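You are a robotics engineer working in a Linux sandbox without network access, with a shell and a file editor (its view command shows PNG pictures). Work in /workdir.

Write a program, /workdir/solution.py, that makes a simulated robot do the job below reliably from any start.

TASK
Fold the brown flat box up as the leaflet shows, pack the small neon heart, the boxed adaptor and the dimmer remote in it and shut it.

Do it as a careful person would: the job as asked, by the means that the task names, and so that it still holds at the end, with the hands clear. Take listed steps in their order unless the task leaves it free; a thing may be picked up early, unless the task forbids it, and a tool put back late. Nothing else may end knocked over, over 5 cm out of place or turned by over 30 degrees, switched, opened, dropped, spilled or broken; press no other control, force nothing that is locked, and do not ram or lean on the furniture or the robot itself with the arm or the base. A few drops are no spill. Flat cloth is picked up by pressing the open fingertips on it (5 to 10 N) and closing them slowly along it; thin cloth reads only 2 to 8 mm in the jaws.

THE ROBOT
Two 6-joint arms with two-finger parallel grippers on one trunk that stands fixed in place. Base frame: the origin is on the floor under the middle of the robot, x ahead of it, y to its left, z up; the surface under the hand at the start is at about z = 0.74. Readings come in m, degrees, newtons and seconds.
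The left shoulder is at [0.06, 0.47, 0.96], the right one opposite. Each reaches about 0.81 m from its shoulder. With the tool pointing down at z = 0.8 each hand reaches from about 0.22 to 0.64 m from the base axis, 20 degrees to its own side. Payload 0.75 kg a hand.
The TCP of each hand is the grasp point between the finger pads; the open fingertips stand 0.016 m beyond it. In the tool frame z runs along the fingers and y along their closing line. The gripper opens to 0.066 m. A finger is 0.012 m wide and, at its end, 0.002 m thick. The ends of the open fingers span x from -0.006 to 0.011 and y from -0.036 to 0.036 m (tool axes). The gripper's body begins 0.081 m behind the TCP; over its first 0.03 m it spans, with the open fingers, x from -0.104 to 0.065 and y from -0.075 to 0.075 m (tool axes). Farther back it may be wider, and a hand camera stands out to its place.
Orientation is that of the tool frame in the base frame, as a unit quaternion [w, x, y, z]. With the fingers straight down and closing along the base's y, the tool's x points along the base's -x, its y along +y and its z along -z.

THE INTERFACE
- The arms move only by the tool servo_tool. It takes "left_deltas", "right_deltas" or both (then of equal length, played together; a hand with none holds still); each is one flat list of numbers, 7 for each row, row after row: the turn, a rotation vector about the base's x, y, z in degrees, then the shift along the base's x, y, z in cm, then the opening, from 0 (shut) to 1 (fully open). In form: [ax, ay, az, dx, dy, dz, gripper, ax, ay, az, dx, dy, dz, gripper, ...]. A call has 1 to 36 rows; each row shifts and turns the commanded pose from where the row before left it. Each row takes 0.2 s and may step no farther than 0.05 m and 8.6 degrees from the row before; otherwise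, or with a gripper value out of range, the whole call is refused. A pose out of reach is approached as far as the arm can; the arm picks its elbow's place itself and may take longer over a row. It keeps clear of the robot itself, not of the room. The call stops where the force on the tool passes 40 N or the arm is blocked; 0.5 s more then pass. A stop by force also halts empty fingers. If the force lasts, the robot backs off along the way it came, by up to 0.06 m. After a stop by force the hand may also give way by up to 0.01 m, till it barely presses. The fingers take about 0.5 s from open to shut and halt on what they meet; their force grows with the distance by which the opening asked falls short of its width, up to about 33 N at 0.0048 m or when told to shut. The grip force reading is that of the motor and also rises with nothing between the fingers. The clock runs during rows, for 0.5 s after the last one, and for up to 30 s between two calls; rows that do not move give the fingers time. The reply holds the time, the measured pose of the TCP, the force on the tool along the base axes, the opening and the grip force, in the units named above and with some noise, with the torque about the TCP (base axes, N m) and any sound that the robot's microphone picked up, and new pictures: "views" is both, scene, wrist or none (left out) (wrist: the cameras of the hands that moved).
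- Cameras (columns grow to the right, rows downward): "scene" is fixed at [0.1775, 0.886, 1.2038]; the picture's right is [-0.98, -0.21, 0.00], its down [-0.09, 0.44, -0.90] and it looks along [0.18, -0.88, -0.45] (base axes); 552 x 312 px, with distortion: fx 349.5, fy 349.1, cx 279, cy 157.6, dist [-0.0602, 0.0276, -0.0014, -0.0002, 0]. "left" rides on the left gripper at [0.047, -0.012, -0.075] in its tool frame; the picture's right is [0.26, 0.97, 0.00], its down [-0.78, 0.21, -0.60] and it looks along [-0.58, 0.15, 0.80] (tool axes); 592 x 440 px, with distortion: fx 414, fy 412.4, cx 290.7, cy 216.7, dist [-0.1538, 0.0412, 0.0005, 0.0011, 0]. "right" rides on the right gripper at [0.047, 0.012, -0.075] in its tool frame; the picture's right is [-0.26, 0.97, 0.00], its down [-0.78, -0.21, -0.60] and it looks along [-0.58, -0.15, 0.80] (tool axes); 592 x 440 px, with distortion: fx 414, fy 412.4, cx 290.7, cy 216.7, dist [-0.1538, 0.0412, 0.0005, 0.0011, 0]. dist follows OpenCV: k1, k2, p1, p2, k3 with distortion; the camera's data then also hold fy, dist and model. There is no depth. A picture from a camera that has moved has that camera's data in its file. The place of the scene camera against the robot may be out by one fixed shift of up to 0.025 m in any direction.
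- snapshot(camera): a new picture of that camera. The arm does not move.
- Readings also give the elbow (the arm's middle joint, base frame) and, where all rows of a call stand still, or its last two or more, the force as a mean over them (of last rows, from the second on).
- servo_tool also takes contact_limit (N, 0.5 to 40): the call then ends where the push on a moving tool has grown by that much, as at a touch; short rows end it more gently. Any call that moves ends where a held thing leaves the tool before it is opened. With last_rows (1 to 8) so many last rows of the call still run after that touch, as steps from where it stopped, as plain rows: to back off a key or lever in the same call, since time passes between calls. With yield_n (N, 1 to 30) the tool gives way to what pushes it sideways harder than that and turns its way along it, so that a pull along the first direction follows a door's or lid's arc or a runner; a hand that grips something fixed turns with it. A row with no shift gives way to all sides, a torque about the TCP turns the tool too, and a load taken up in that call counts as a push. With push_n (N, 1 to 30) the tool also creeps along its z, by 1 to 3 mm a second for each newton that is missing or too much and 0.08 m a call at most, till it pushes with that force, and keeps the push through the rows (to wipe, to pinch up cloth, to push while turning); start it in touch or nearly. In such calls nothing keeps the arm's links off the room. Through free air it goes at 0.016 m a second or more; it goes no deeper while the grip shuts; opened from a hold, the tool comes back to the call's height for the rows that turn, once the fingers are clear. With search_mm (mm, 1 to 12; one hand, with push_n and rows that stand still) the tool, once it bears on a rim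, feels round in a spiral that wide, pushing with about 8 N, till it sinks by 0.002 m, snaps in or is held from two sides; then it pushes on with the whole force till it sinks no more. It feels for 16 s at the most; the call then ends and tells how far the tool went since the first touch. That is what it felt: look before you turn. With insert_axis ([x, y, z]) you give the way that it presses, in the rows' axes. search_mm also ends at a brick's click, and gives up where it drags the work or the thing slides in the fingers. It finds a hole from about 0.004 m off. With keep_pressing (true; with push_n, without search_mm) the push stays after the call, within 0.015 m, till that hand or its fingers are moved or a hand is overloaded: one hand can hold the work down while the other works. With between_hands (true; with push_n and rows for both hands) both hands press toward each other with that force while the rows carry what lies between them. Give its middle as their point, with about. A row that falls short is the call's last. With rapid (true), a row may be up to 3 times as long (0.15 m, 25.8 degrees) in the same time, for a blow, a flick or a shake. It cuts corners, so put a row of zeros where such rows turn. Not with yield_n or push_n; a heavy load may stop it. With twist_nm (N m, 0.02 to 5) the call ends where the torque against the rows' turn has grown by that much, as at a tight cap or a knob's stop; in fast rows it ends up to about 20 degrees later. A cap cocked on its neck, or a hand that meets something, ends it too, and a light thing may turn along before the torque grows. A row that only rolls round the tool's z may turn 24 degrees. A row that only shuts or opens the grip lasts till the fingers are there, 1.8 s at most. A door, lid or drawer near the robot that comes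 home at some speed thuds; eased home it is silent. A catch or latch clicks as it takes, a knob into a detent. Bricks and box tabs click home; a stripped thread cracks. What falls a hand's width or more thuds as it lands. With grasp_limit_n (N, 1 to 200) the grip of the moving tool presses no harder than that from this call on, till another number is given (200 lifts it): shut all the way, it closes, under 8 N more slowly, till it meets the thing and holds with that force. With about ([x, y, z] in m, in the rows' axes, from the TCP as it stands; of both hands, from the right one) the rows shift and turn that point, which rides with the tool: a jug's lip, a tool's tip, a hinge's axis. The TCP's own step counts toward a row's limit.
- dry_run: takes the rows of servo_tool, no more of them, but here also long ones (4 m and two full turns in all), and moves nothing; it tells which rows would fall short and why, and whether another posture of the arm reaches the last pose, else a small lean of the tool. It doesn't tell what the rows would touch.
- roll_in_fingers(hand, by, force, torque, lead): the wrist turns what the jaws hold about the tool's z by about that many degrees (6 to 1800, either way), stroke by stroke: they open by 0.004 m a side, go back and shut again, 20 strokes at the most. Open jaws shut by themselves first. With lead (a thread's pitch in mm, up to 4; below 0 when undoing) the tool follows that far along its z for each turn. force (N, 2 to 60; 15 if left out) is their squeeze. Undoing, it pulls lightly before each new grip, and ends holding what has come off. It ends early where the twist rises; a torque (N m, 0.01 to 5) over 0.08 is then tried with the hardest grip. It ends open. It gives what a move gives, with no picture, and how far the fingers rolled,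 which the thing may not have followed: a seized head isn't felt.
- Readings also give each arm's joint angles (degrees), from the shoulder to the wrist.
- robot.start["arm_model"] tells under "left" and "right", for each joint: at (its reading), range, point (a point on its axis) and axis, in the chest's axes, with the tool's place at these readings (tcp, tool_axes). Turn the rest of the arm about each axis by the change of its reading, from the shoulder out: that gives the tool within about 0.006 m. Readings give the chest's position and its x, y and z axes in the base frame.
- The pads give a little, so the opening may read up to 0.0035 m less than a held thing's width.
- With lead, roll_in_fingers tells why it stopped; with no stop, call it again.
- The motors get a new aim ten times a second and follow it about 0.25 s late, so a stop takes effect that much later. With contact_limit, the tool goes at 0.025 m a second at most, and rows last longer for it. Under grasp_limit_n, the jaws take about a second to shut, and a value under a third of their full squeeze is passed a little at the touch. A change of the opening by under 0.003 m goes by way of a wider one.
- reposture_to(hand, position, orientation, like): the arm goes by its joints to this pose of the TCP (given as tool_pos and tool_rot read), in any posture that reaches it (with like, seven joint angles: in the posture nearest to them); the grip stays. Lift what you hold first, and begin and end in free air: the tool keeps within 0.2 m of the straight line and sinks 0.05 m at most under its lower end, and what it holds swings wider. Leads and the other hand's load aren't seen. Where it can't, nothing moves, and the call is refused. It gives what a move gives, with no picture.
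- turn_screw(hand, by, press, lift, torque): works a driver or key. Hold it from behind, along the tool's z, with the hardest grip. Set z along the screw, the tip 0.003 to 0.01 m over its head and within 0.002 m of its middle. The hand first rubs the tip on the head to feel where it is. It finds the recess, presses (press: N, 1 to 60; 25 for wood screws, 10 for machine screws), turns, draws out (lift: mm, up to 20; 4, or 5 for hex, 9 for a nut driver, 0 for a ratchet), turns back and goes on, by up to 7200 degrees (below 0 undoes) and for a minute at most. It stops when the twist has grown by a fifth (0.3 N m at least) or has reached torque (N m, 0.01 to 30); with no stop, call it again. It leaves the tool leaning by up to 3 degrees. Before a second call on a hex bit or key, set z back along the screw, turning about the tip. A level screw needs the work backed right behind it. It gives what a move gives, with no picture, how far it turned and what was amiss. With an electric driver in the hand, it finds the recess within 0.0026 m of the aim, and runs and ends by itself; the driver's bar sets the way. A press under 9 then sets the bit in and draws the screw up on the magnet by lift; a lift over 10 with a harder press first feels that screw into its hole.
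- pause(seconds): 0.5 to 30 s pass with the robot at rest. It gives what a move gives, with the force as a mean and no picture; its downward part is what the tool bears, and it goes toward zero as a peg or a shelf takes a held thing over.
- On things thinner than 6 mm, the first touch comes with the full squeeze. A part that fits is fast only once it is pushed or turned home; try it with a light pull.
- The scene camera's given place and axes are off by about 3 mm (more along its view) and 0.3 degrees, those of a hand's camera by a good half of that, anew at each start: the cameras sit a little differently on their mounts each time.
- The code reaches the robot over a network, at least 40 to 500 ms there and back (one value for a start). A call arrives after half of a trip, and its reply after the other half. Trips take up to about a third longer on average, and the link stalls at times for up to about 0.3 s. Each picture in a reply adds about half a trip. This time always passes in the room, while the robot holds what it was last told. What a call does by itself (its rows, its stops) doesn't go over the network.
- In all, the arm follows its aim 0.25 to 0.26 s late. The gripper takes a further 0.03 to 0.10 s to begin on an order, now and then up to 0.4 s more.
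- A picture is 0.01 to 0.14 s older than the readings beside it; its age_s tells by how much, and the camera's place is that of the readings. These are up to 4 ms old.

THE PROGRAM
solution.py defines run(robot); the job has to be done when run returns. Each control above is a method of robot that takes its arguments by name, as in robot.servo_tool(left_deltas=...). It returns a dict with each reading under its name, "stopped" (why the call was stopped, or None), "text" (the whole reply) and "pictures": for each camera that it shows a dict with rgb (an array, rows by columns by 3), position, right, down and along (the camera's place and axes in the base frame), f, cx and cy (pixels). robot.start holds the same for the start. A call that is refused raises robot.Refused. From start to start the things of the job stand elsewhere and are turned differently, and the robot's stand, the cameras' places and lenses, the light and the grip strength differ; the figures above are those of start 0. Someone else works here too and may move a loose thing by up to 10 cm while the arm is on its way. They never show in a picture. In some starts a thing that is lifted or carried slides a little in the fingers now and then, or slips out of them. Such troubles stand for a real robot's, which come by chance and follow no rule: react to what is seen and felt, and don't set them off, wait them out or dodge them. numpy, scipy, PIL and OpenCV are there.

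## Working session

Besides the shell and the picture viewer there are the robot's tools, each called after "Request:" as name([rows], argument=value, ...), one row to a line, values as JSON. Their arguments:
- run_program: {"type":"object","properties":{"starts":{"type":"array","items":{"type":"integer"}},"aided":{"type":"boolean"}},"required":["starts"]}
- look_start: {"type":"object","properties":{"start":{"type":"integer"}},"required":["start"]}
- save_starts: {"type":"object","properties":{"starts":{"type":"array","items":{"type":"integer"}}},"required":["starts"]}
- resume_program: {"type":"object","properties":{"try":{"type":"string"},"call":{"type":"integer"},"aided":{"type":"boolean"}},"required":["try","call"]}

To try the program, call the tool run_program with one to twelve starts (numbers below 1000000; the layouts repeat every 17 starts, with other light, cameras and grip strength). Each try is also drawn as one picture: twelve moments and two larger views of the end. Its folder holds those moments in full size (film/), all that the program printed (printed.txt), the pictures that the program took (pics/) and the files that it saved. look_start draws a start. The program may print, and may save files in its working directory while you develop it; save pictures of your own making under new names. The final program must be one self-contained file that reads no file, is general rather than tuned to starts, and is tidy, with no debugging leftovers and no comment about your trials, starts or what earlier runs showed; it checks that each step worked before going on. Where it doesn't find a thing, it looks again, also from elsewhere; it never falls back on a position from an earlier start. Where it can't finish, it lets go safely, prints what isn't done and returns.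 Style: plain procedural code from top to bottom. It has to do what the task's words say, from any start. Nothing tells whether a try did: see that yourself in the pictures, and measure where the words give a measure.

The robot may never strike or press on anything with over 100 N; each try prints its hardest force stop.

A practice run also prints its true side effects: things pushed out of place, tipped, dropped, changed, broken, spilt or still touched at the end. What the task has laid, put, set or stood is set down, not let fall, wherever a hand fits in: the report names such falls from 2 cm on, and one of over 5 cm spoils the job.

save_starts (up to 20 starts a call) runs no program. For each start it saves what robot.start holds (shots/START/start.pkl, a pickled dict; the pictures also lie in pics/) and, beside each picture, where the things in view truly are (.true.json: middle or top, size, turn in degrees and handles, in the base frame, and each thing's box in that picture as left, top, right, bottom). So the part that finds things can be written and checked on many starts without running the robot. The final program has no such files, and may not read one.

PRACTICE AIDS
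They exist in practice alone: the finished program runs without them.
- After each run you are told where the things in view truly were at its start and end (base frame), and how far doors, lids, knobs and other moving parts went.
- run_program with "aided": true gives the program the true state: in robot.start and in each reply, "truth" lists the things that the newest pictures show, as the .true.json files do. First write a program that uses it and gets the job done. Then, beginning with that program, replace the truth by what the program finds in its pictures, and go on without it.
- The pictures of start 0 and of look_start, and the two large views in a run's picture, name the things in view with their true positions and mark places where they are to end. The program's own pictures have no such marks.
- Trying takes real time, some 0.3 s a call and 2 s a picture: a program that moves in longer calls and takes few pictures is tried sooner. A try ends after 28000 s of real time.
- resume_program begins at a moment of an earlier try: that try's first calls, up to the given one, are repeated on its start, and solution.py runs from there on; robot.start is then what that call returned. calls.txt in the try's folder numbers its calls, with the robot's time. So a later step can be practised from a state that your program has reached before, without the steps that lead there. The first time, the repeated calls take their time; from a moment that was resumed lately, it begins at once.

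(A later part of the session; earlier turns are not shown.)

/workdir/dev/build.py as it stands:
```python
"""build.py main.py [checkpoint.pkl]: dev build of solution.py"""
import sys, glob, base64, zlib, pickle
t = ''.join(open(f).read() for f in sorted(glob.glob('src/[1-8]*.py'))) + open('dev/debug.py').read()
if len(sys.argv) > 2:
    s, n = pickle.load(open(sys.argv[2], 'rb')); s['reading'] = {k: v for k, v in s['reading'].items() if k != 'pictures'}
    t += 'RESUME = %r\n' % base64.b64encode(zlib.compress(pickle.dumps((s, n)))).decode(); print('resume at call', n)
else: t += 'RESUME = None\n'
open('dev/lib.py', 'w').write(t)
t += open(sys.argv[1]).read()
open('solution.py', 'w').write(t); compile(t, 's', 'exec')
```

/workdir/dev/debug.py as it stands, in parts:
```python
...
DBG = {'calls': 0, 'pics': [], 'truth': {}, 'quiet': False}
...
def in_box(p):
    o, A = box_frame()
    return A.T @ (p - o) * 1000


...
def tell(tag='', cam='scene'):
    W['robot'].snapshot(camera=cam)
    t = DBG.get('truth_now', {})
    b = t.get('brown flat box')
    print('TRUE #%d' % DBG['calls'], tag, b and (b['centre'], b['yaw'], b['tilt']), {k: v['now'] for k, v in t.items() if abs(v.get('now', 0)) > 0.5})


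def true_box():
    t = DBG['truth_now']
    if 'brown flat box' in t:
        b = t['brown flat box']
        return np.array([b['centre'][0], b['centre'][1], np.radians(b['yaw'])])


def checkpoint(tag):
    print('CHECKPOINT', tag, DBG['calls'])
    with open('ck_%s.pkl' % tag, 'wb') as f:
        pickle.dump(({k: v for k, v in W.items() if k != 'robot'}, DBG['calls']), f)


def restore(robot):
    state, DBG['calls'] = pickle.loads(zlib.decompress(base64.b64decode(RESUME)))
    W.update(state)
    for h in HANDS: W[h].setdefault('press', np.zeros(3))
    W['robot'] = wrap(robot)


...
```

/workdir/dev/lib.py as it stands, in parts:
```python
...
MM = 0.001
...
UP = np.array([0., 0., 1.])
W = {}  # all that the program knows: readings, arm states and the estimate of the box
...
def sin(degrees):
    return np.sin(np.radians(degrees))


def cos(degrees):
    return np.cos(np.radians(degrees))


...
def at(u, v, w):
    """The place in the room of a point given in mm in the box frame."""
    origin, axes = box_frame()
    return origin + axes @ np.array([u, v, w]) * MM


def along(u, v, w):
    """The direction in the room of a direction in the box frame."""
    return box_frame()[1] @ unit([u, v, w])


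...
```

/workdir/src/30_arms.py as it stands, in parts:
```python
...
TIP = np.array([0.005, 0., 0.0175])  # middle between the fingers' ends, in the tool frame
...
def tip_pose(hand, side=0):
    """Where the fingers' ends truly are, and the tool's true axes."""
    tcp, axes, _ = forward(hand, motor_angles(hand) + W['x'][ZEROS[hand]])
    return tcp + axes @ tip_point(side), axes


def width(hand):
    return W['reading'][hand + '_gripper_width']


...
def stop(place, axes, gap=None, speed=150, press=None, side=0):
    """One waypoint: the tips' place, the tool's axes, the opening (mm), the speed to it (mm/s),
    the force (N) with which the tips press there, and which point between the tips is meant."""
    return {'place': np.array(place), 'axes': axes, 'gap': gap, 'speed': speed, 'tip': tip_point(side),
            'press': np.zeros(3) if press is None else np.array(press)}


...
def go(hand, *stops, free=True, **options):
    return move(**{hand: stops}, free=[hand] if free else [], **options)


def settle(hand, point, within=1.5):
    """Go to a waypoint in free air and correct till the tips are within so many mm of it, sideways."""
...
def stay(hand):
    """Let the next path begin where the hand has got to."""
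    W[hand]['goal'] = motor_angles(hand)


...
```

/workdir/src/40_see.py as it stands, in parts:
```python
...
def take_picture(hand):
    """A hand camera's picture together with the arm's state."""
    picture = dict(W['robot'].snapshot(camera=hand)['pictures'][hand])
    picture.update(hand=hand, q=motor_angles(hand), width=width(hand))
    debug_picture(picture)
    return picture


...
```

Request:
run_program(starts=[10,14], aided=true)

```text
start 10: the program ran to its end; ended at 98 s after 73 calls; force stops 2, the hardest at 44 N; side effects: none; picture: runs/020_start10/film.png
truly, at the start (base frame, m): brown flat box middle [0.373, 0.114, 0.741], turned -7.0 degrees; small neon heart middle [0.565, -0.19, 0.749], turned 134.0 degrees; brown flat box inside top [0.373, 0.116, 0.743], turned -7.0 degrees; boxed adaptor middle [0.468, -0.15, 0.752], turned -102.0 degrees; dimmer remote middle [0.302, -0.223, 0.748], turned -89.0 degrees; brown flat box inner wall middle [0.352, -0.052, 0.741], turned to -0.0 degrees (shut 90.0, open 0.0); brown flat box wall top middle [0.356, -0.023, 0.741], turned to -0.0 degrees (shut 90.0, open 0.0); brown flat box front wall middle [0.36, 0.006, 0.741], turned to -0.0 degrees (shut 90.0, open 0.0); brown flat box right front ear middle [0.482, -0.008, 0.741], turned to -0.0 degrees (shut 90.0, open 0.0); brown flat box left side middle [0.25, 0.129, 0.741], turned to -0.0 degrees (shut 90.0, open 0.0); brown flat box left front ear middle [0.238, 0.022, 0.741], turned to -0.0 degrees (shut 90.0, open 0.0); pink light bar middle [0.39, -0.405, 0.749], turned -90.0 degrees; green light bar middle [0.345, -0.405, 0.749], turned -90.0 degrees; blue light bar middle [0.3, -0.405, 0.749], turned -90.0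 degrees; brown flat box left back ear middle [0.263, 0.235, 0.741], turned to 0.0 degrees (shut 90.0, open 0.0); slotted deck middle [0.576, -0.351, 0.773], turned -83.0 degrees
truly, at the end (base frame, m): brown flat box middle [0.376, 0.112, 0.742], turned -6.0 degrees; small neon heart middle [0.565, -0.19, 0.749], turned 134.0 degrees; boxed adaptor middle [0.468, -0.15, 0.752], turned -102.0 degrees; dimmer remote middle [0.302, -0.223, 0.748], turned -89.0 degrees; brown flat box inner wall middle [0.358, -0.055, 0.742], turned to -0.0 degrees (shut 90.0, open 0.0); brown flat box wall top middle [0.361, -0.026, 0.742], turned to -0.0 degrees (shut 90.0, open 0.0); brown flat box front wall middle [0.364, 0.004, 0.742], turned to 0.1 degrees (shut 90.0, open 0.0); brown flat box left front ear middle [0.242, 0.018, 0.742], turned to 0.1 degrees (shut 90.0, open 0.0); brown flat box right front ear middle [0.486, -0.008, 0.747], turned to -0.0 degrees (shut 90.0, open 0.0); brown flat box left side middle [0.253, 0.125, 0.742], turned to 0.1 degrees (shut 90.0, open 0.0); brown flat box right side middle [0.498, 0.099, 0.747], turned to 12.4 degrees (shut 90.0, open 0.0); brown flat box back wall middle [0.387, 0.22, 0.742], turned to -0.1 degrees (shut 90.0, open 0.0); green light bar middle [0.345, -0.405, 0.749], turned -90.0 degrees; blue light bar middle [0.3, -0.405, 0.749], turned -90.0 degrees; pink light bar middle [0.39, -0.405, 0.749], turned -90.0 degrees; brown flat box left back ear middle [0.264, 0.231, 0.742], turned to 0.2 degrees (shut 90.0, open 0.0)
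truly, parts that move: brown flat box inner wall turns from 90 (shut) to 0 (open) degrees: -0 at the start, -0 to -0 on the way, -0 at the end; brown flat box wall top turns from 90 (shut) to 0 (open) degrees: -0 at the start, -0 to -0 on the way, -0 at the end; brown flat box front wall turns from 90 (shut) to 0 (open) degrees: -0 at the start, -0 to 0.2 on the way, 0.1 at the end; brown flat box right front ear turns from 90 (shut) to 0 (open) degrees: -0 at the start, -0 to -0 on the way, -0 at the end; brown flat box left side turns from 90 (shut) to 0 (open) degrees: -0 at the start, -0 to 0.1 on the way, 0.1 at the end; brown flat box left front ear turns from 90 (shut) to 0 (open) degrees: -0 at the start, -0 to 0.1 on the way, 0.1 at the end; brown flat box left back ear turns from 90 (shut) to 0 (open) degrees: 0 at the start, 0 to 0.2 on the way, 0.2 at the end; brown flat box back wall turns from 90 (shut) to 0 (open) degrees: -0 at the start, -0.2 to 0.1 on the way, -0.1 at the end
#16 t22 l [-127.    23.2    2.3] e[-1.5 -0.7 -0.8] F[-1.  1.  7.] w47.9 left hand out of reach, approached as far as the arm can: row 3 (row 3: the arm would meet the robot's body; short by 0.004 m and 1.0 degrees) stops so far: 1, the hardest at 44 N stopped in row 3 (left hand): the force on the tool passed its limit at 44 N (the readings are from after the stop) (hand on the robot's body); the commanded pose is now the measured one
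side- in [-1.6  1.3  5.4] lap 2.3 | w47.9 N0.1 Fz7 | w46.5 N0.1 Fz28 | w45.8 N0.0 Fz28 -> rest 0.0 moved [ 4. -2.  0.]
side+ in [-1.6  2.3  2.7] lap 2.6 | w61.9 N9.7 Fz16 | w60.9 N9.2 Fz15 | w57.7 N7.0 Fz15 -> rest 12.4 moved [-4.  2.  1.]
#41 t54 l [-110.6  231.5    0.7] e[-0.1 -1.1  0.6] F[-2.  0.  4.] w59.2 stops so far: 2, the hardest at 44 N stopped in row 1 (left hand): the force on the tool passed its limit at 40 N (the readings are from after the stop); the commanded pose is now the measured one
wing- in [-3.4  2.6  1.4] lap 3.0 | w51.4 N9.9 Fz34 | w47.6 N0.1 Fz24 | w46.9 N0.1 Fz24 -> rest 1.1 moved [ 2. -1. -1.]
wing+ in [-0.7 -1.   1.8] lap 2.7 | w60.2 N9.7 Fz15 | w59.2 N8.7 Fz15 | w47.6 N0.1 Fz11 -> rest 12.7 moved [ 0. -1.  1.]
flap in [2.4 0.9 1.6] lap 2.6 | w59.2 N9.2 Fz13 | w48.6 N0.1 Fz20 | w47.3 N0.0 Fz17 -> rest 0.2 moved [1. 0. 0.]
inner the left hand cannot reach [ 0.352 -0.019  0.757]

start 14: the program ran to its end; ended at 80 s after 61 calls; force stops 0; side effects: none; picture: runs/020_start14/film.png
truly, at the start (base frame, m): brown flat box middle [0.373, 0.08, 0.741], turned -9.0 degrees; small neon heart middle [0.521, -0.21, 0.749], turned 4.0 degrees; brown flat box inside top [0.374, 0.082, 0.743], turned -9.0 degrees; boxed adaptor middle [0.314, -0.298, 0.752], turned -71.0 degrees; dimmer remote middle [0.295, -0.203, 0.748], turned -31.0 degrees; brown flat box left side middle [0.252, 0.099, 0.741], turned to 0.0 degrees (shut 90.0, open 0.0); brown flat box front wall middle [0.357, -0.027, 0.741], turned to -0.0 degrees (shut 90.0, open 0.0); brown flat box back wall middle [0.39, 0.187, 0.741], turned to -0.0 degrees (shut 90.0, open 0.0); brown flat box wall top middle [0.352, -0.057, 0.741], turned to -0.0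 degrees (shut 90.0, open 0.0); brown flat box left front ear middle [0.235, -0.007, 0.741], turned to -0.0 degrees (shut 90.0, open 0.0); brown flat box right side middle [0.495, 0.061, 0.741], turned to 0.0 degrees (shut 90.0, open 0.0); brown flat box left back ear middle [0.268, 0.205, 0.741], turned to 0.0 degrees (shut 90.0, open 0.0); brown flat box inner wall middle [0.348, -0.086, 0.741], turned to -0.0 degrees (shut 90.0, open 0.0); brown flat box right front ear middle [0.478, -0.045, 0.741], turned to -0.0 degrees (shut 90.0, open 0.0); brown flat box right back ear middle [0.511, 0.167, 0.741], turned to 0.0 degrees (shut 90.0, open 0.0); slotted deck middle [0.475, -0.45, 0.773], turned -90.0 degrees
truly, at the end (base frame, m): brown flat box middle [0.376, 0.082, 0.742], turned -8.0 degrees; small neon heart middle [0.521, -0.21, 0.749], turned 4.0 degrees; brown flat box inside top [0.376, 0.084, 0.743], turned -8.0 degrees; boxed adaptor middle [0.314, -0.298, 0.752], turned -71.0 degrees; dimmer remote middle [0.295, -0.203, 0.748], turned -31.0 degrees; brown flat box lid flap middle [0.418, 0.389, 0.742], turned to 1.4 degrees (shut 90.0, open 0.0); brown flat box lid middle [0.405, 0.292, 0.741], turned to 0.0 degrees (shut 90.0, open 0.0); brown flat box right lid wing middle [0.516, 0.28, 0.746], turned to 11.4 degrees (shut 90.0, open 0.0); brown flat box left lid wing middle [0.294, 0.31, 0.744], turned to 7.7 degrees (shut 90.0, open 0.0); brown flat box back wall middle [0.391, 0.19, 0.742], turned to -0.0 degrees (shut 90.0, open 0.0); brown flat box right back ear middle [0.513, 0.172, 0.742], turned to 0.1 degrees (shut 90.0, open 0.0); brown flat box left back ear middle [0.269, 0.205, 0.742], turned to 0.1 degrees (shut 90.0, open 0.0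); pink light bar middle [0.34, -0.455, 0.749], turned -90.0 degrees; green light bar middle [0.295, -0.455, 0.749], turned -90.0 degrees; blue light bar middle [0.25, -0.455, 0.749], turned -90.0 degrees; slotted deck middle [0.475, -0.45, 0.773], turned -90.0 degrees
truly, parts that move: brown flat box left side turns from 90 (shut) to 0 (open) degrees: 0 at the start, 0 to 0.1 on the way, 0.1 at the end; brown flat box front wall turns from 90 (shut) to 0 (open) degrees: -0 at the start, -0 to -0 on the way, 0 at the end; brown flat box back wall turns from 90 (shut) to 0 (open) degrees: -0 at the start, -0.1 to 0.1 on the way, -0 at the end; brown flat box wall top turns from 90 (shut) to 0 (open) degrees: -0 at the start, -0 to -0 on the way, -0 at the end; brown flat box left front ear turns from 90 (shut) to 0 (open) degrees: -0 at the start, -0 to 0.1 on the way, 0.1 at the end; brown flat box right side turns from 90 (shut) to 0 (open) degrees: 0 at the start, 0 to 0.1 on the way, 0.1 at the end; brown flat box left back ear turns from 90 (shut) to 0 (open) degrees: 0 at the start, 0 to 0.1 on the way, 0.1 at the end; brown flat box inner wall turns from 90 (shut) to 0 (open) degrees: -0 at the start, -0 to -0 on the way, -0 at the end
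side- in [-0.8  0.6  9.6] lap 2.2 | w50.9 N0.0 Fz2 | w47.0 N0.2 Fz22 | w46.4 N0.1 Fz20 -> rest 0.0 moved [ 6. -1.  1.]
side+ the left hand cannot reach [0.471 0.086 0.741]
wing- in [ 1.5 -2.1  2.2] lap 2.6 | w58.1 N9.5 Fz34 | w56.8 N9.0 Fz29 | w50.4 N0.0 Fz28 -> rest 7.7 moved [ 2. -1. -1.]
wing+ in [-2.2 -0.1  2.5] lap 2.6 | w59.0 N9.6 Fz15 | w57.9 N9.2 Fz18 | w47.7 N0.1 Fz15 -> rest 11.4 moved [-5.  2.  1.]
flap in [-1.   0.6  2.1] lap 2.7 | w58.4 N8.8 Fz30 | w49.0 N0.1 Fz21 | w47.4 N0.0 Fz21 -> rest 1.4 moved [0. 2. 0.]
inner the left hand cannot reach [ 0.348 -0.048  0.81 ]
```

```bash
cd /workdir
cat > dev/e8.py <<'EOF'
T = tool_axes
def straddle(hand, name, crease, out, length, flip, top=36, N=13, drag=8):
    crease, out = np.array(crease, float), np.array(out, float)
    def axes(beta):
        return T(along(*(out * sin(beta)), -cos(beta)), flip * along(*out, 0))
    spot = crease + out * (length + 6 - 66)
    go(hand, stop(tip_pose(hand)[0] * [1, 1, 0] + UP * 0.82, tip_pose(hand)[1]), stop(at(*spot, 70), axes(0), 66, side=-33 * flip))
    settle(hand, stop(at(*spot, 17), axes(-2), side=-33 * flip))
    go(hand, stop(at(*spot, 1), axes(-2), speed=20, side=-33 * flip), free=False)
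    stay(hand); p = tip_pose(hand, -33 * flip)[0]; f = 8
    go(hand, stop(p, axes(-2.4), press=-UP * f, side=-33 * flip), free=False)
    f += 27 - W['reading'][hand + '_force'][2]
    p = tip_pose(hand, -33 * flip)[0]
    log = ['in', (in_box(p) - [*spot, 0]).round(1), 'lap %.1f f%.0f' % ((p - tip_pose(hand, 33 * flip)[0])[2] * 1000, f)]
    go(hand, stop(p, axes(-2.4), length - 6, press=-UP * f, side=-30 * flip), free=False, grasp_limit_n=5)
    half = width(hand) / MM / 2
    stay(hand); p = tip_pose(hand, -half * flip)[0]
    o = along(*out, 0); ratio = 2 * half / length
    for a in (2, 12, 20, 28, top):
        go(hand, stop(p - o * (4 + drag * a / top) * MM, axes(a / ratio - 2.4), speed=25, press=-UP * f, side=-half * flip), free=False, grasp_limit_n=N)
        r = W['reading']; log += ['| w%.1f N%.1f Fz%.0f o%.1f' % (width(hand) * 1000, r[hand + '_finger_force'], r[hand + '_force'][2], (tip_pose(hand, -width(hand) * 500 * flip)[0] - p) @ o * 1000)]
        if r[hand + '_finger_force'] < 1: break
    stay(hand); p = tip_pose(hand, -half * flip)[0]
    go(hand, stop(p, axes(12), speed=60, press=-UP * 10, side=-half * flip), free=False)
    go(hand, stop(p, axes(12), 66, press=-UP * 2, side=-33 * flip), stop(p + UP * 0.06, axes(0), side=-33 * flip), free=False, grasp_limit_n=200)
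    take_picture(hand); t = DBG['truth_now']
    b = true_box()
    print(name, *log, '-> rest', t.get(name, {}).get('now'), 'moved', None if b is None else ((b - W['x'][:3]) * [1000, 1000, 57]).round(0))
    if b is not None: W['x'][:3] = b
def run(robot):
    restore(robot); DBG['quiet'] = True
    go('right', stop([0.33, -0.3, 1.0], T([0, 0, -1], [0, 1, 0])))
    for a in [('side-', (-96.5, 20), (-1, 0), 53.2, -1), ('side+', (96.5, 20), (1, 0), 53.2, 1), ('wing-', (-92.2, 230), (-1, 0), 45, -1), ('wing+', (92.2, 230), (1, 0), 45, 1),
              ('flap', (0, 287.5), (0, 1), 45.5, 1)]:
        try: straddle('left', *a)
        except Trouble as e: print(a[0], e)
    go('left', stop(at(0, 200, 200), T([0, 0, -1], [0, 1, 0])))
    go('right', stop(at(-10, -170, 150), T([0, 0, -1], [0, 1, 0])))
    straddle('right', 'inner', (-10, -141.6), (0, -1), 51.2, -1)
    checkpoint('pre')
EOF
python3 dev/build.py dev/e8.py runs/006_start4/ck_cal.pkl
```

```text
resume at call 18
```

Request:
resume_program(try="006_start4", call=18, aided=true)

```text
start 4: the program ran to its end; ended at 135 s after 75 calls; force stops 3, the hardest at 47 N; side effects: none; picture: runs/021_start4/film.png
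truly, at the start (base frame, m): brown flat box middle [0.391, 0.135, 0.741], turned -10.0 degrees; small neon heart middle [0.578, -0.184, 0.749], turned 95.0 degrees; brown flat box inside top [0.391, 0.137, 0.743], turned -10.0 degrees; boxed adaptor middle [0.445, -0.15, 0.752], turned -106.0 degrees; dimmer remote middle [0.322, -0.143, 0.748], turned -102.0 degrees; slotted deck middle [0.475, -0.35, 0.773], turned -90.0 degrees; brown flat box left side middle [0.27, 0.156, 0.741], turned to 0.0 degrees (shut 90.0, open 0.0); pink light bar middle [0.34, -0.355, 0.749], turned -90.0 degrees; deck rest middle [0.475, -0.35, 0.75], turned -90.0 degrees; brown flat box left front ear middle [0.252, 0.05, 0.741], turned to -0.0 degrees (shut 90.0, open 0.0); brown flat box front wall middle [0.373, 0.028, 0.741], turned to -0.0 degrees (shut 90.0, open 0.0); green light bar middle [0.295, -0.355, 0.749], turned -90.0 degrees; brown flat box wall top middle [0.368, -0.001, 0.741], turned to -0.0 degrees (shut 90.0, open 0.0); brown flat box left back ear middle [0.288, 0.262, 0.741], turned to 0.0 degrees (shut 90.0, open 0.0); brown flat box back wall middle [0.409, 0.242, 0.741], turned to -0.0 degrees (shut 90.0, open 0.0); blue light bar middle [0.25, -0.355, 0.749], turned -90.0 degrees
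truly, at the end (base frame, m): brown flat box middle [0.397, 0.134, 0.742], turned -9.0 degrees; small neon heart middle [0.578, -0.184, 0.749], turned 95.0 degrees; brown flat box inside top [0.398, 0.136, 0.743], turned -9.0 degrees; boxed adaptor middle [0.445, -0.15, 0.752], turned -106.0 degrees; dimmer remote middle [0.322, -0.143, 0.748], turned -102.0 degrees; brown flat box inner wall middle [0.371, -0.031, 0.742], turned to 1.2 degrees (shut 90.0, open 0.0); brown flat box wall top middle [0.376, -0.002, 0.741], turned to 0.1 degrees (shut 90.0, open 0.0); brown flat box front wall middle [0.38, 0.027, 0.742], turned to -0.2 degrees (shut 90.0, open 0.0); brown flat box left front ear middle [0.259, 0.047, 0.745], turned to -0.0 degrees (shut 90.0, open 0.0); brown flat box right front ear middle [0.502, 0.009, 0.743], turned to -0.0 degrees (shut 90.0, open 0.0); brown flat box lid middle [0.43, 0.343, 0.741], turned to 0.0 degrees (shut 90.0, open 0.0); brown flat box left side middle [0.276, 0.153, 0.745], turned to 6.6 degrees (shut 90.0, open 0.0); brown flat box right side middle [0.519, 0.115, 0.743], turned to 3.7 degrees (shut 90.0, open 0.0); brown flat box back wall middle [0.414, 0.241, 0.741], turned to 0.0 degrees (shut 90.0, open 0.0); brown flat box lid flap middle [0.445, 0.44, 0.745], turned to 10.0 degrees (shut 90.0, open 0.0); brown flat box right lid wing middle [0.542, 0.329, 0.742], turned to 0.2 degrees (shut 90.0, open 0.0)
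truly, parts that move: brown flat box left side turns from 90 (shut) to 0 (open) degrees: 0 at the start, 0 to 21.3 on the way, 6.6 at the end; brown flat box left front ear turns from 90 (shut) to 0 (open) degrees: -0 at the start, -0 to -0 on the way, -0 at the end; brown flat box front wall turns from 90 (shut) to 0 (open) degrees: -0 at the start, -0.2 to 0.3 on the way, -0.2 at the end; brown flat box wall top turns from 90 (shut) to 0 (open) degrees: -0 at the start, -0.3 to 1.1 on the way, 0.1 at the end; brown flat box left back ear turns from 90 (shut) to 0 (open) degrees: 0 at the start, 0 to 0.1 on the way, 0.1 at the end; brown flat box back wall turns from 90 (shut) to 0 (open) degrees: -0 at the start, -0.4 to 0.2 on the way, 0 at the end; brown flat box inner wall turns from 90 (shut) to 0 (open) degrees: -0 at the start, -0.4 to 1.2 on the way, 1.2 at the end; brown flat box right front ear turns from 90 (shut) to 0 (open) degrees: -0 at the start, -0 to -0 on the way, -0 at the end
side- in [ 2.1 -2.1  2.6] lap 3.0 f25 | w58.7 N11.4 Fz35 o0.2 | w58.4 N12.5 Fz35 o0.5 | w57.8 N10.6 Fz36 o0.7 | w45.9 N0.1 Fz31 o1.5 -> rest 6.5 moved [ 1.  0. -0.]
side+ in [ 0.9 -1.4  4.2] lap 2.9 f22 | w61.4 N12.3 Fz23 o-1.5 | w61.1 N10.6 Fz23 o-3.9 | w60.7 N10.7 Fz21 o-6.1 | w46.5 N0.0 Fz23 o-6.1 -> rest 3.6 moved [-11.   4.   1.]
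#53 t80 l [-98.8 226.2  10.6] e[  1.6  -0.2 -51.7] F[-4. -1. 11.] w65.0 stops so far: 1, the hardest at 47 N stopped in row 2 (left hand): the force on the tool passed its limit at 47 N (the readings are from after the stop); the commanded pose is now the measured one
wing- in [ 1.1 -0.8  2.9] lap 3.0 f-3 | w40.9 N7.0 Fz7 o-1.0 | w38.6 N0.0 Fz4 o-1.2 -> rest 0.0 moved [21. -7. -1.]
wing+ in [-0.  -0.3  6.9] lap 2.7 f19 | w41.3 N6.8 Fz20 o3.4 | w37.3 N0.0 Fz18 o2.6 -> rest 0.2 moved [-9. -1.  1.]
flap in [0.1 0.4 3.3] lap 2.8 f18 | w55.1 N11.6 Fz17 o0.0 | w54.5 N10.2 Fz15 o0.8 | w53.8 N12.3 Fz29 o1.6 | w53.1 N11.4 Fz28 o1.6 | w42.6 N0.0 Fz25 o2.6 -> rest 10.0 moved [ 1. -4.  0.]
#89 t130 r [  -9.2 -165.9    0.1] e[-0.1 -2.8  0.1] F[-1. -3.  5.] w62.4 stops so far: 2, the hardest at 47 N stopped in row 4 (right hand): the force on the tool passed its limit at 46 N (the readings are from after the stop); the commanded pose is now the measured one
#90 t132 r [  -7.6 -165.9    1.3] e[ 1.6 -4.5  0.4] F[ 0. -1.  1.] w65.7 stops so far: 3, the hardest at 47 N stopped in row 5 (right hand): the force on the tool passed its limit at 41 N (the readings are from after the stop); the commanded pose is now the measured one
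inner in [ 0.9 -0.3  1.2] lap 2.7 f26 | w65.7 N0.1 Fz1 o-1.6 -> rest 1.2 moved [3. 7. 0.]
CHECKPOINT pre 93
```

```bash
cd /workdir && cat > dev/e8.py <<'EOF'
T = tool_axes
def hold(hand, u, v, A, f=14):
    go(hand, stop(at(u, v, 70), A, 40), stop(at(u, v, 20), A, 40, speed=80))
    go(hand, stop(at(u, v, -1), A, speed=30), free=False)
    stay(hand); go(hand, stop(tip_pose(hand)[0], A, press=-UP * f), free=False)
    print('hold', W['reading'][hand + '_force'])
def lift(hand, name, crease, out, length, flip, N=14):
    crease, out = np.array(crease, float), np.array(out, float)
    def axes(beta):
        return T(along(*(out * sin(beta)), -cos(beta)), flip * along(*out, 0))
    spot = crease + out * (length + 6)
    go(hand, stop(tip_pose(hand)[0] * [1, 1, 0] + UP * 0.84, tip_pose(hand)[1]), stop(at(*spot, 70), axes(0), 66, side=33 * flip))
    settle(hand, stop(at(*spot, 15), axes(-2), side=33 * flip))
    go(hand, stop(at(*spot, -2), axes(-2.2), speed=20, side=33 * flip), free=False)
    stay(hand); p = tip_pose(hand, -33 * flip)[0]
    go(hand, stop(p, axes(-2.4), press=-UP * 6, side=-33 * flip), free=False)
    go(hand, stop(p, axes(-2.4), 57, press=-UP * 6, side=-30 * flip), free=False, grasp_limit_n=5)
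    half = width(hand) / MM / 2
    stay(hand); p = tip_pose(hand, half * flip)[0]; print('outer', in_box(p), 'inner', in_box(tip_pose(hand, -half * flip)[0]))
    o = along(*out, 0); hinge = p - o * length * MM
    go(hand, stop(p, axes(-2.4), press=-UP * 4 - o * N, side=half * flip), free=False)
    for aa in ((3, 8), (15,), (22,), (30,), (38, 45)):
        go(hand, *[stop(hinge + (o * cos(a) + UP * sin(a)) * length * MM, axes(-2.4), speed=20, press=-(o * cos(a) + UP * sin(a)) * N, side=28.5 * flip) for a in aa], free=False)
        take_picture(hand); print('   ', aa[-1], DBG['truth_now'][name]['now'], true_box())
        if DBG['truth_now'][name]['now'] < aa[-1] - 12: break
    go(hand, stop(at(*(spot + out * 5), 40), axes(0), 66, side=33 * flip, speed=50), free=False, grasp_limit_n=200)
    tell('released')
    W['x'][:3] = true_box()
def run(robot):
    restore(robot)
    hold('right', 0, -55, T(along(0, 0.8, -1), along(-1, 0, 0)))
    lift('left', 'side-', (-96.5, 30), (-1, 0), 53.2, -1)
    lift('left', 'side+', (96.5, 40), (1, 0), 53.2, 1)
    checkpoint('pre')
EOF
python3 dev/build.py dev/e8.py runs/006_start4/ck_cal.pkl
```

```text
resume at call 18
```

Request:
resume_program(try="006_start4", call=18, aided=true)

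```text
start 4: the program ran to its end; ended at 63 s after 29 calls; force stops 0; side effects: order box is still touched; picture: runs/022_start4/film.png
truly, at the start (base frame, m): brown flat box middle [0.391, 0.135, 0.741], turned -10.0 degrees; small neon heart middle [0.578, -0.184, 0.749], turned 95.0 degrees; brown flat box inside top [0.391, 0.137, 0.743], turned -10.0 degrees; boxed adaptor middle [0.445, -0.15, 0.752], turned -106.0 degrees; dimmer remote middle [0.322, -0.143, 0.748], turned -102.0 degrees; slotted deck middle [0.475, -0.35, 0.773], turned -90.0 degrees; brown flat box left side middle [0.27, 0.156, 0.741], turned to 0.0 degrees (shut 90.0, open 0.0); pink light bar middle [0.34, -0.355, 0.749], turned -90.0 degrees; deck rest middle [0.475, -0.35, 0.75], turned -90.0 degrees; brown flat box left front ear middle [0.252, 0.05, 0.741], turned to -0.0 degrees (shut 90.0, open 0.0); brown flat box front wall middle [0.373, 0.028, 0.741], turned to -0.0 degrees (shut 90.0, open 0.0); green light bar middle [0.295, -0.355, 0.749], turned -90.0 degrees; brown flat box wall top middle [0.368, -0.001, 0.741], turned to -0.0 degrees (shut 90.0, open 0.0); brown flat box left back ear middle [0.288, 0.262, 0.741], turned to 0.0 degrees (shut 90.0, open 0.0); brown flat box back wall middle [0.409, 0.242, 0.741], turned to -0.0 degrees (shut 90.0, open 0.0); blue light bar middle [0.25, -0.355, 0.749], turned -90.0 degrees
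truly, at the end (base frame, m): brown flat box middle [0.387, 0.138, 0.741], turned -8.0 degrees; small neon heart middle [0.578, -0.184, 0.749], turned 95.0 degrees; brown flat box inside top [0.387, 0.139, 0.743], turned -8.0 degrees; boxed adaptor middle [0.445, -0.15, 0.752], turned -106.0 degrees; dimmer remote middle [0.322, -0.143, 0.748], turned -102.0 degrees; brown flat box front wall middle [0.372, 0.03, 0.742], turned to 0.1 degrees (shut 90.0, open 0.0); brown flat box right side middle [0.509, 0.121, 0.742], turned to 0.5 degrees (shut 90.0, open 0.0); brown flat box wall top middle [0.368, 0.001, 0.742], turned to -0.0 degrees (shut 90.0, open 0.0); brown flat box right back ear middle [0.523, 0.228, 0.742], turned to 0.0 degrees (shut 90.0, open 0.0); brown flat box inner wall middle [0.364, -0.029, 0.742], turned to -0.0 degrees (shut 90.0, open 0.0); brown flat box right front ear middle [0.494, 0.014, 0.742], turned to 0.1 degrees (shut 90.0, open 0.0); brown flat box left front ear middle [0.25, 0.047, 0.742], turned to 0.0 degrees (shut 90.0, open 0.0); brown flat box left side middle [0.265, 0.154, 0.742], turned to 0.1 degrees (shut 90.0, open 0.0); brown flat box back wall middle [0.401, 0.245, 0.741], turned to 0.0 degrees (shut 90.0, open 0.0); brown flat box right lid wing middle [0.527, 0.335, 0.742], turned to 0.0 degrees (shut 90.0, open 0.0); leaflet middle [0.694, 0.244, 0.873], turned -87.0 degrees
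truly, parts that move: brown flat box left side turns from 90 (shut) to 0 (open) degrees: 0 at the start, 0 to 0.1 on the way, 0.1 at the end; brown flat box left front ear turns from 90 (shut) to 0 (open) degrees: -0 at the start, -0 to -0 on the way, 0 at the end; brown flat box front wall turns from 90 (shut) to 0 (open) degrees: -0 at the start, -0 to 0.1 on the way, 0.1 at the end; brown flat box wall top turns from 90 (shut) to 0 (open) degrees: -0 at the start, -0 to -0 on the way, -0 at the end; brown flat box left back ear turns from 90 (shut) to 0 (open) degrees: 0 at the start, 0 to 0 on the way, 0 at the end; brown flat box back wall turns from 90 (shut) to 0 (open) degrees: -0 at the start, -0 to -0 on the way, 0 at the end; brown flat box inner wall turns from 90 (shut) to 0 (open) degrees: -0 at the start, -0 to -0 on the way, -0 at the end; brown flat box right front ear turns from 90 (shut) to 0 (open) degrees: -0 at the start, -0 to 0.1 on the way, 0.1 at the end
#19 t29 r [ -2.5 -55.4  18.9] e[-2.5 -0.4 -1.1] F[-2. -3.  1.] w39.9
#20 t31 r [  1.1 -52.1   4.5] e[1.1 2.9 5.5] F[-3. -5.  5.] w40.3
#21 t32 r [  1.5 -52.3   4. ] e[ 0.4 -0.2 -0.5] F[ 2.  7. 18.] w39.9
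hold [3.4, 6.2, 17.7]
#22 t37 l [-125.9   33.4   67.5] e[-3.2  3.4 -2.5] F[-3.  3.  1.] w66.0
#23 t38 l [-122.4   31.7   15.4] e[ 0.4  1.7 -0.8] F[ 1. -0.  1.] w66.0
#24 t39 l [-122.5   29.2   14.8] e[ 0.2 -0.8 -1.4] F[-2.  3.  1.] w66.0
#25 t41 l [-123.1   28.6    1.2] e[-0.4 -1.4  1.9] F[-1.  1.  7.] w65.7
#26 t42 l [-123.2   28.8    1.1] e[-0.1  0.2 -0. ] F[ 0. -0.  8.] w66.0
#27 t42 l [-120.2   29.1    1.4] e[-0.1  0.4  0.2] F[-2.  1. 13.] w57.8
outer [-149.047   29.137    0.39 ] inner [-91.286  28.969   2.496]
#28 t44 l [-114.5   29.9    1.5] e[ 5.7  0.7 -0.1] F[-7. -0. -2.] w59.1
#29 t45 l [-97.   29.3  19.9] e[23.1  0.2 10.9] F[-1.  0. -3.] w57.8
    8 0.1 [ 0.395  0.136 -0.175]
#31 t46 l [-93.4  26.5  26.5] e[25.3 -2.6 11.1] F[-1.  0. -3.] w57.8
    15 0.1 [ 0.395  0.136 -0.175]
#33 t48 l [-118.3   23.1   47. ] e[ 9.4 -6.9  7. ] F[ 2. -3. -1.] w66.0
TRUE #34 released ([0.395, 0.136, 0.741], -10.0, 0) {}
#35 t51 l [119.7  40.6  63.1] e[-3.   0.6 -6.9] F[-6.  1.  0.] w66.0
#36 t52 l [122.8  36.9  16.4] e[ 0.1 -3.1  0.2] F[-6.  2.  2.] w66.0
#37 t53 l [123.2  40.5  16.5] e[0.5 0.5 0.3] F[-4.  1.  1.] w66.0
#38 t55 l [124.   40.5   2.9] e[1.2 0.5 3.6] F[-6.  2.  5.] w66.0
#39 t56 l [123.6  40.6   2.8] e[-0.3  0.2  0.2] F[-2.  1.  8.] w65.3
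#40 t57 l [121.6  40.8   2.7] e[ 0.6  0.4 -0.1] F[11. -4.  4.] w61.7
outer [152.425  41.006   1.549] inner [90.766 40.691  3.77 ]
#41 t58 l [119.3  42.5   2.6] e[-2.3  1.5 -0.2] F[11.  2. 12.] w62.0
#42 t60 l [113.9  45.4   3.4] e[-9.5  4.4 -6.8] F[17. -3.  1.] w61.7
    8 0.0 [ 0.389  0.137 -0.14 ]
#44 t61 l [111.9  46.7   3.5] e[-10.2   5.7 -13. ] F[17. -2.  0.] w62.0
    15 0.1 [ 0.387  0.137 -0.14 ]
#46 t63 l [121.4  39.7  33.2] e[-6.3 -0.3 -6.8] F[ 1.  0. -1.] w66.0
TRUE #47 released ([0.387, 0.138, 0.741], -8.0, 0) {}
CHECKPOINT pre 47
```

```bash
cd /workdir
cat > dev/e8.py <<'EOF'
T = tool_axes
def ratchet(hand, name, crease, out, length, flip, tops, N=10):
    crease, out = np.array(crease, float), np.array(out, float)
    o = along(*out, 0)
    def axes(beta):
        return T(along(*(out * sin(beta)), -cos(beta)), flip * along(*out, 0))
    spot = crease + out * (length + 6 - 66)
    go(hand, stop(tip_pose(hand)[0] * [1, 1, 0] + UP * 0.87, tip_pose(hand)[1]), stop(at(*spot, 110), axes(0), 66, side=-33 * flip))
    for top in tops:
        settle(hand, stop(at(*spot, 20), axes(-2), 66, side=-33 * flip))
        go(hand, stop(at(*spot, 1), axes(-2), speed=20, side=-33 * flip), free=False)
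        stay(hand); p = tip_pose(hand, -33 * flip)[0]; f = 12
        go(hand, stop(p, axes(-2.2), press=-UP * f, side=-33 * flip), free=False)
        go(hand, stop(p, axes(-2.2), 45, press=-UP * f, side=-30 * flip), free=False, grasp_limit_n=5)
        log = []
        for b in [0] + list(range(12, top, 12)) + [top]:
            half = width(hand) / MM / 2
            go(hand, stop(p, axes(b), speed=30, press=-UP * f, side=-half * flip), free=False, grasp_limit_n=N)
            r = W['reading']; log += ['|b%d w%.1f N%.0f Fz%.0f' % (b, width(hand) * 1000, r[hand + '_finger_force'], r[hand + '_force'][2])]
            if r[hand + '_finger_force'] < 1: break
        take_picture(hand); log += ['at', DBG['truth_now'].get(name, {}).get('now')]
        stay(hand); p = tip_pose(hand, -half * flip)[0]
        go(hand, stop(p, axes(max(0, b - 20)), speed=60, press=-UP * 8, side=-half * flip), free=False)
        go(hand, stop(p + UP * 0.003, axes(max(0, b - 20)), 66, side=-33 * flip), stop(at(*spot, 30), axes(0), side=-33 * flip), free=False, grasp_limit_n=200)
        take_picture(hand); t = DBG['truth_now']
        b = true_box()
        print(name, *log, '-> rest', t.get(name, {}).get('now'), 'moved', None if b is None else ((b - W['x'][:3]) * [1000, 1000, 57]).round(0))
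        if b is not None: W['x'][:3] = b
def run(robot):
    restore(robot); DBG['quiet'] = True
    go('right', stop([0.33, -0.3, 1.0], T([0, 0, -1], [0, 1, 0])))
    for a in [('side-', (-96.5, 20), (-1, 0), 53.2, -1), ('side+', (96.5, 20), (1, 0), 53.2, 1)]:
        try: ratchet('left', *a, (30, 45, 30))
        except Trouble as e: print(a[0], e)
    checkpoint('pre')
EOF
python3 dev/build.py dev/e8.py runs/006_start4/ck_cal.pkl
```

```text
resume at call 18
```

Request:
resume_program(try="006_start4", call=18, aided=true)

```text
start 4: the program ran to its end; ended at 127 s after 77 calls; force stops 0; side effects: none; picture: runs/023_start4/film.png
truly, at the start (base frame, m): brown flat box middle [0.391, 0.135, 0.741], turned -10.0 degrees; small neon heart middle [0.578, -0.184, 0.749], turned 95.0 degrees; brown flat box inside top [0.391, 0.137, 0.743], turned -10.0 degrees; boxed adaptor middle [0.445, -0.15, 0.752], turned -106.0 degrees; dimmer remote middle [0.322, -0.143, 0.748], turned -102.0 degrees; slotted deck middle [0.475, -0.35, 0.773], turned -90.0 degrees; brown flat box left side middle [0.27, 0.156, 0.741], turned to 0.0 degrees (shut 90.0, open 0.0); pink light bar middle [0.34, -0.355, 0.749], turned -90.0 degrees; deck rest middle [0.475, -0.35, 0.75], turned -90.0 degrees; brown flat box left front ear middle [0.252, 0.05, 0.741], turned to -0.0 degrees (shut 90.0, open 0.0); brown flat box front wall middle [0.373, 0.028, 0.741], turned to -0.0 degrees (shut 90.0, open 0.0); green light bar middle [0.295, -0.355, 0.749], turned -90.0 degrees; brown flat box wall top middle [0.368, -0.001, 0.741], turned to -0.0 degrees (shut 90.0, open 0.0); brown flat box left back ear middle [0.288, 0.262, 0.741], turned to 0.0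 degrees (shut 90.0, open 0.0); brown flat box back wall middle [0.409, 0.242, 0.741], turned to -0.0 degrees (shut 90.0, open 0.0); blue light bar middle [0.25, -0.355, 0.749], turned -90.0 degrees
truly, at the end (base frame, m): brown flat box middle [0.377, 0.143, 0.741], turned -9.0 degrees; small neon heart middle [0.578, -0.184, 0.749], turned 95.0 degrees; brown flat box inside top [0.377, 0.145, 0.743], turned -9.0 degrees; boxed adaptor middle [0.445, -0.15, 0.752], turned -106.0 degrees; dimmer remote middle [0.322, -0.143, 0.748], turned -102.0 degrees; brown flat box right side middle [0.498, 0.124, 0.749], turned to 15.7 degrees (shut 90.0, open 0.0); brown flat box right back ear middle [0.515, 0.23, 0.749], turned to 0.2 degrees (shut 90.0, open 0.0); brown flat box right front ear middle [0.481, 0.018, 0.749], turned to 0.1 degrees (shut 90.0, open 0.0); brown flat box back wall middle [0.394, 0.25, 0.742], turned to 0.0 degrees (shut 90.0, open 0.0); brown flat box front wall middle [0.36, 0.036, 0.742], turned to 0.1 degrees (shut 90.0, open 0.0); brown flat box wall top middle [0.355, 0.007, 0.742], turned to -0.1 degrees (shut 90.0, open 0.0); brown flat box right lid wing middle [0.522, 0.338, 0.742], turned to 0.0 degrees (shut 90.0, open 0.0); leaflet middle [0.694, 0.244, 0.873], turned -87.0 degrees; brown flat box inner wall middle [0.351, -0.022, 0.742], turned to -0.0 degrees (shut 90.0, open 0.0); brown flat box lid middle [0.41, 0.352, 0.742], turned to -0.0 degrees (shut 90.0, open 0.0); brown flat box left side middle [0.258, 0.162, 0.753], turned to 25.3 degrees (shut 90.0, open 0.0)
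truly, parts that move: brown flat box left side turns from 90 (shut) to 0 (open) degrees: 0 at the start, 0 to 56 on the way, 25.3 at the end; brown flat box left front ear turns from 90 (shut) to 0 (open) degrees: -0 at the start, -0 to -0 on the way, -0 at the end; brown flat box front wall turns from 90 (shut) to 0 (open) degrees: -0 at the start, -0 to 0.3 on the way, 0.1 at the end; brown flat box wall top turns from 90 (shut) to 0 (open) degrees: -0 at the start, -0.1 to -0 on the way, -0.1 at the end; brown flat box left back ear turns from 90 (shut) to 0 (open) degrees: 0 at the start, 0 to 0.1 on the way, 0.1 at the end; brown flat box back wall turns from 90 (shut) to 0 (open) degrees: -0 at the start, -0 to 0.2 on the way, 0 at the end; brown flat box inner wall turns from 90 (shut) to 0 (open) degrees: -0 at the start, -0 to -0 on the way, -0 at the end; brown flat box right front ear turns from 90 (shut) to 0 (open) degrees: -0 at the start, -0 to 0.1 on the way, 0.1 at the end
side- |b0 w58.7 N9 Fz21 |b12 w58.1 N8 Fz19 |b24 w44.2 N0 Fz12 at 0.7 -> rest 0.7 moved [3. 1. 1.]
side- |b0 w55.4 N8 Fz22 |b12 w55.1 N8 Fz24 |b24 w54.5 N9 Fz23 |b36 w50.2 N8 Fz22 |b45 w49.8 N10 Fz25 at 48.7 -> rest 21.3 moved [ 3. -1.  0.]
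side- |b0 w49.5 N8 Fz19 |b12 w48.8 N8 Fz20 |b24 w46.9 N7 Fz21 |b30 w46.5 N6 Fz23 at 56.0 -> rest 25.9 moved [ 4. -1.  0.]
side+ |b0 w62.0 N8 Fz13 |b12 w61.4 N8 Fz15 |b24 w45.5 N0 Fz15 at 1.4 -> rest 1.4 moved [-5.  2.  0.]
side+ |b0 w63.4 N9 Fz15 |b12 w62.4 N8 Fz14 |b24 w44.2 N0 Fz12 at 10.0 -> rest 7.9 moved [-6.  2.  0.]
side+ |b0 w60.1 N9 Fz11 |b12 w59.4 N7 Fz12 |b24 w52.8 N4 Fz9 |b30 w49.8 N9 Fz10 at 37.4 -> rest 15.7 moved [-13.   5.   0.]
CHECKPOINT pre 95
```

```bash
cd /workdir
cat > dev/e9.py <<'EOF'
T = tool_axes
def hold(hand, u, v, A, f=14):
    go(hand, stop(at(u, v, 70), A, 40), stop(at(u, v, 20), A, 40, speed=80))
    go(hand, stop(at(u, v, -1), A, speed=30), free=False)
    stay(hand); go(hand, stop(tip_pose(hand)[0], A, press=-UP * f), free=False)
def run(robot):
    restore(robot); DBG['quiet'] = True
    s = -1
    def fin(u, w, tilt=0, **k):
        return stop(at(s * u, 40, w), T(along(-s * sin(tilt), 0, -cos(tilt)), along(1, 0, 0)), 66, side=33 * s, **k)
    def arc(a, c, tilt=0, **k):
        if a <= 90:
            return fin(96.5 + 52.2 * cos(a) + 1.5 * sin(a) - c * sin(tilt), 1.5 + 52.2 * sin(a) - 1.5 * cos(a) - c * cos(tilt), tilt, **k)
        return fin(96.5 + (53.2 - c) * cos(a) + 1.5 * sin(a), 1.5 + (53.2 - c) * sin(a) - 1.5 * cos(a), tilt, **k)
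    go('left', stop(tip_pose('left')[0] + UP * 0.08, tip_pose('left')[1]), fin(152, 100))
    hold('right', 30, -55, T(along(0, 0.8, -1), along(-1, 0, 0)))
    go('left', fin(152, 30), fin(151, 6, speed=50))
    DBG['quiet'] = False
    go('left', *[arc(a, 16, 0, speed=40) for a in (25, 35, 45, 55, 65, 75)], free=False); tell(75)
    go('left', fin(140, 22), free=False); tell('released')
    for top in (90, 105, 120, 135, 150, 165):
        go('left', *[arc(a, 16, 0, speed=60) for a in range(45, top + 1, 15)], free=False); tell(top)
        if top == 120: W['robot'].pause(seconds=0.5)
        go('left', *[arc(a, 16, 0, speed=80) for a in range(top, 30, -15)], free=False); tell('released')
EOF
python3 dev/build.py dev/e9.py runs/023_start4/ck_pre.pkl
```

```text
resume at call 95
```

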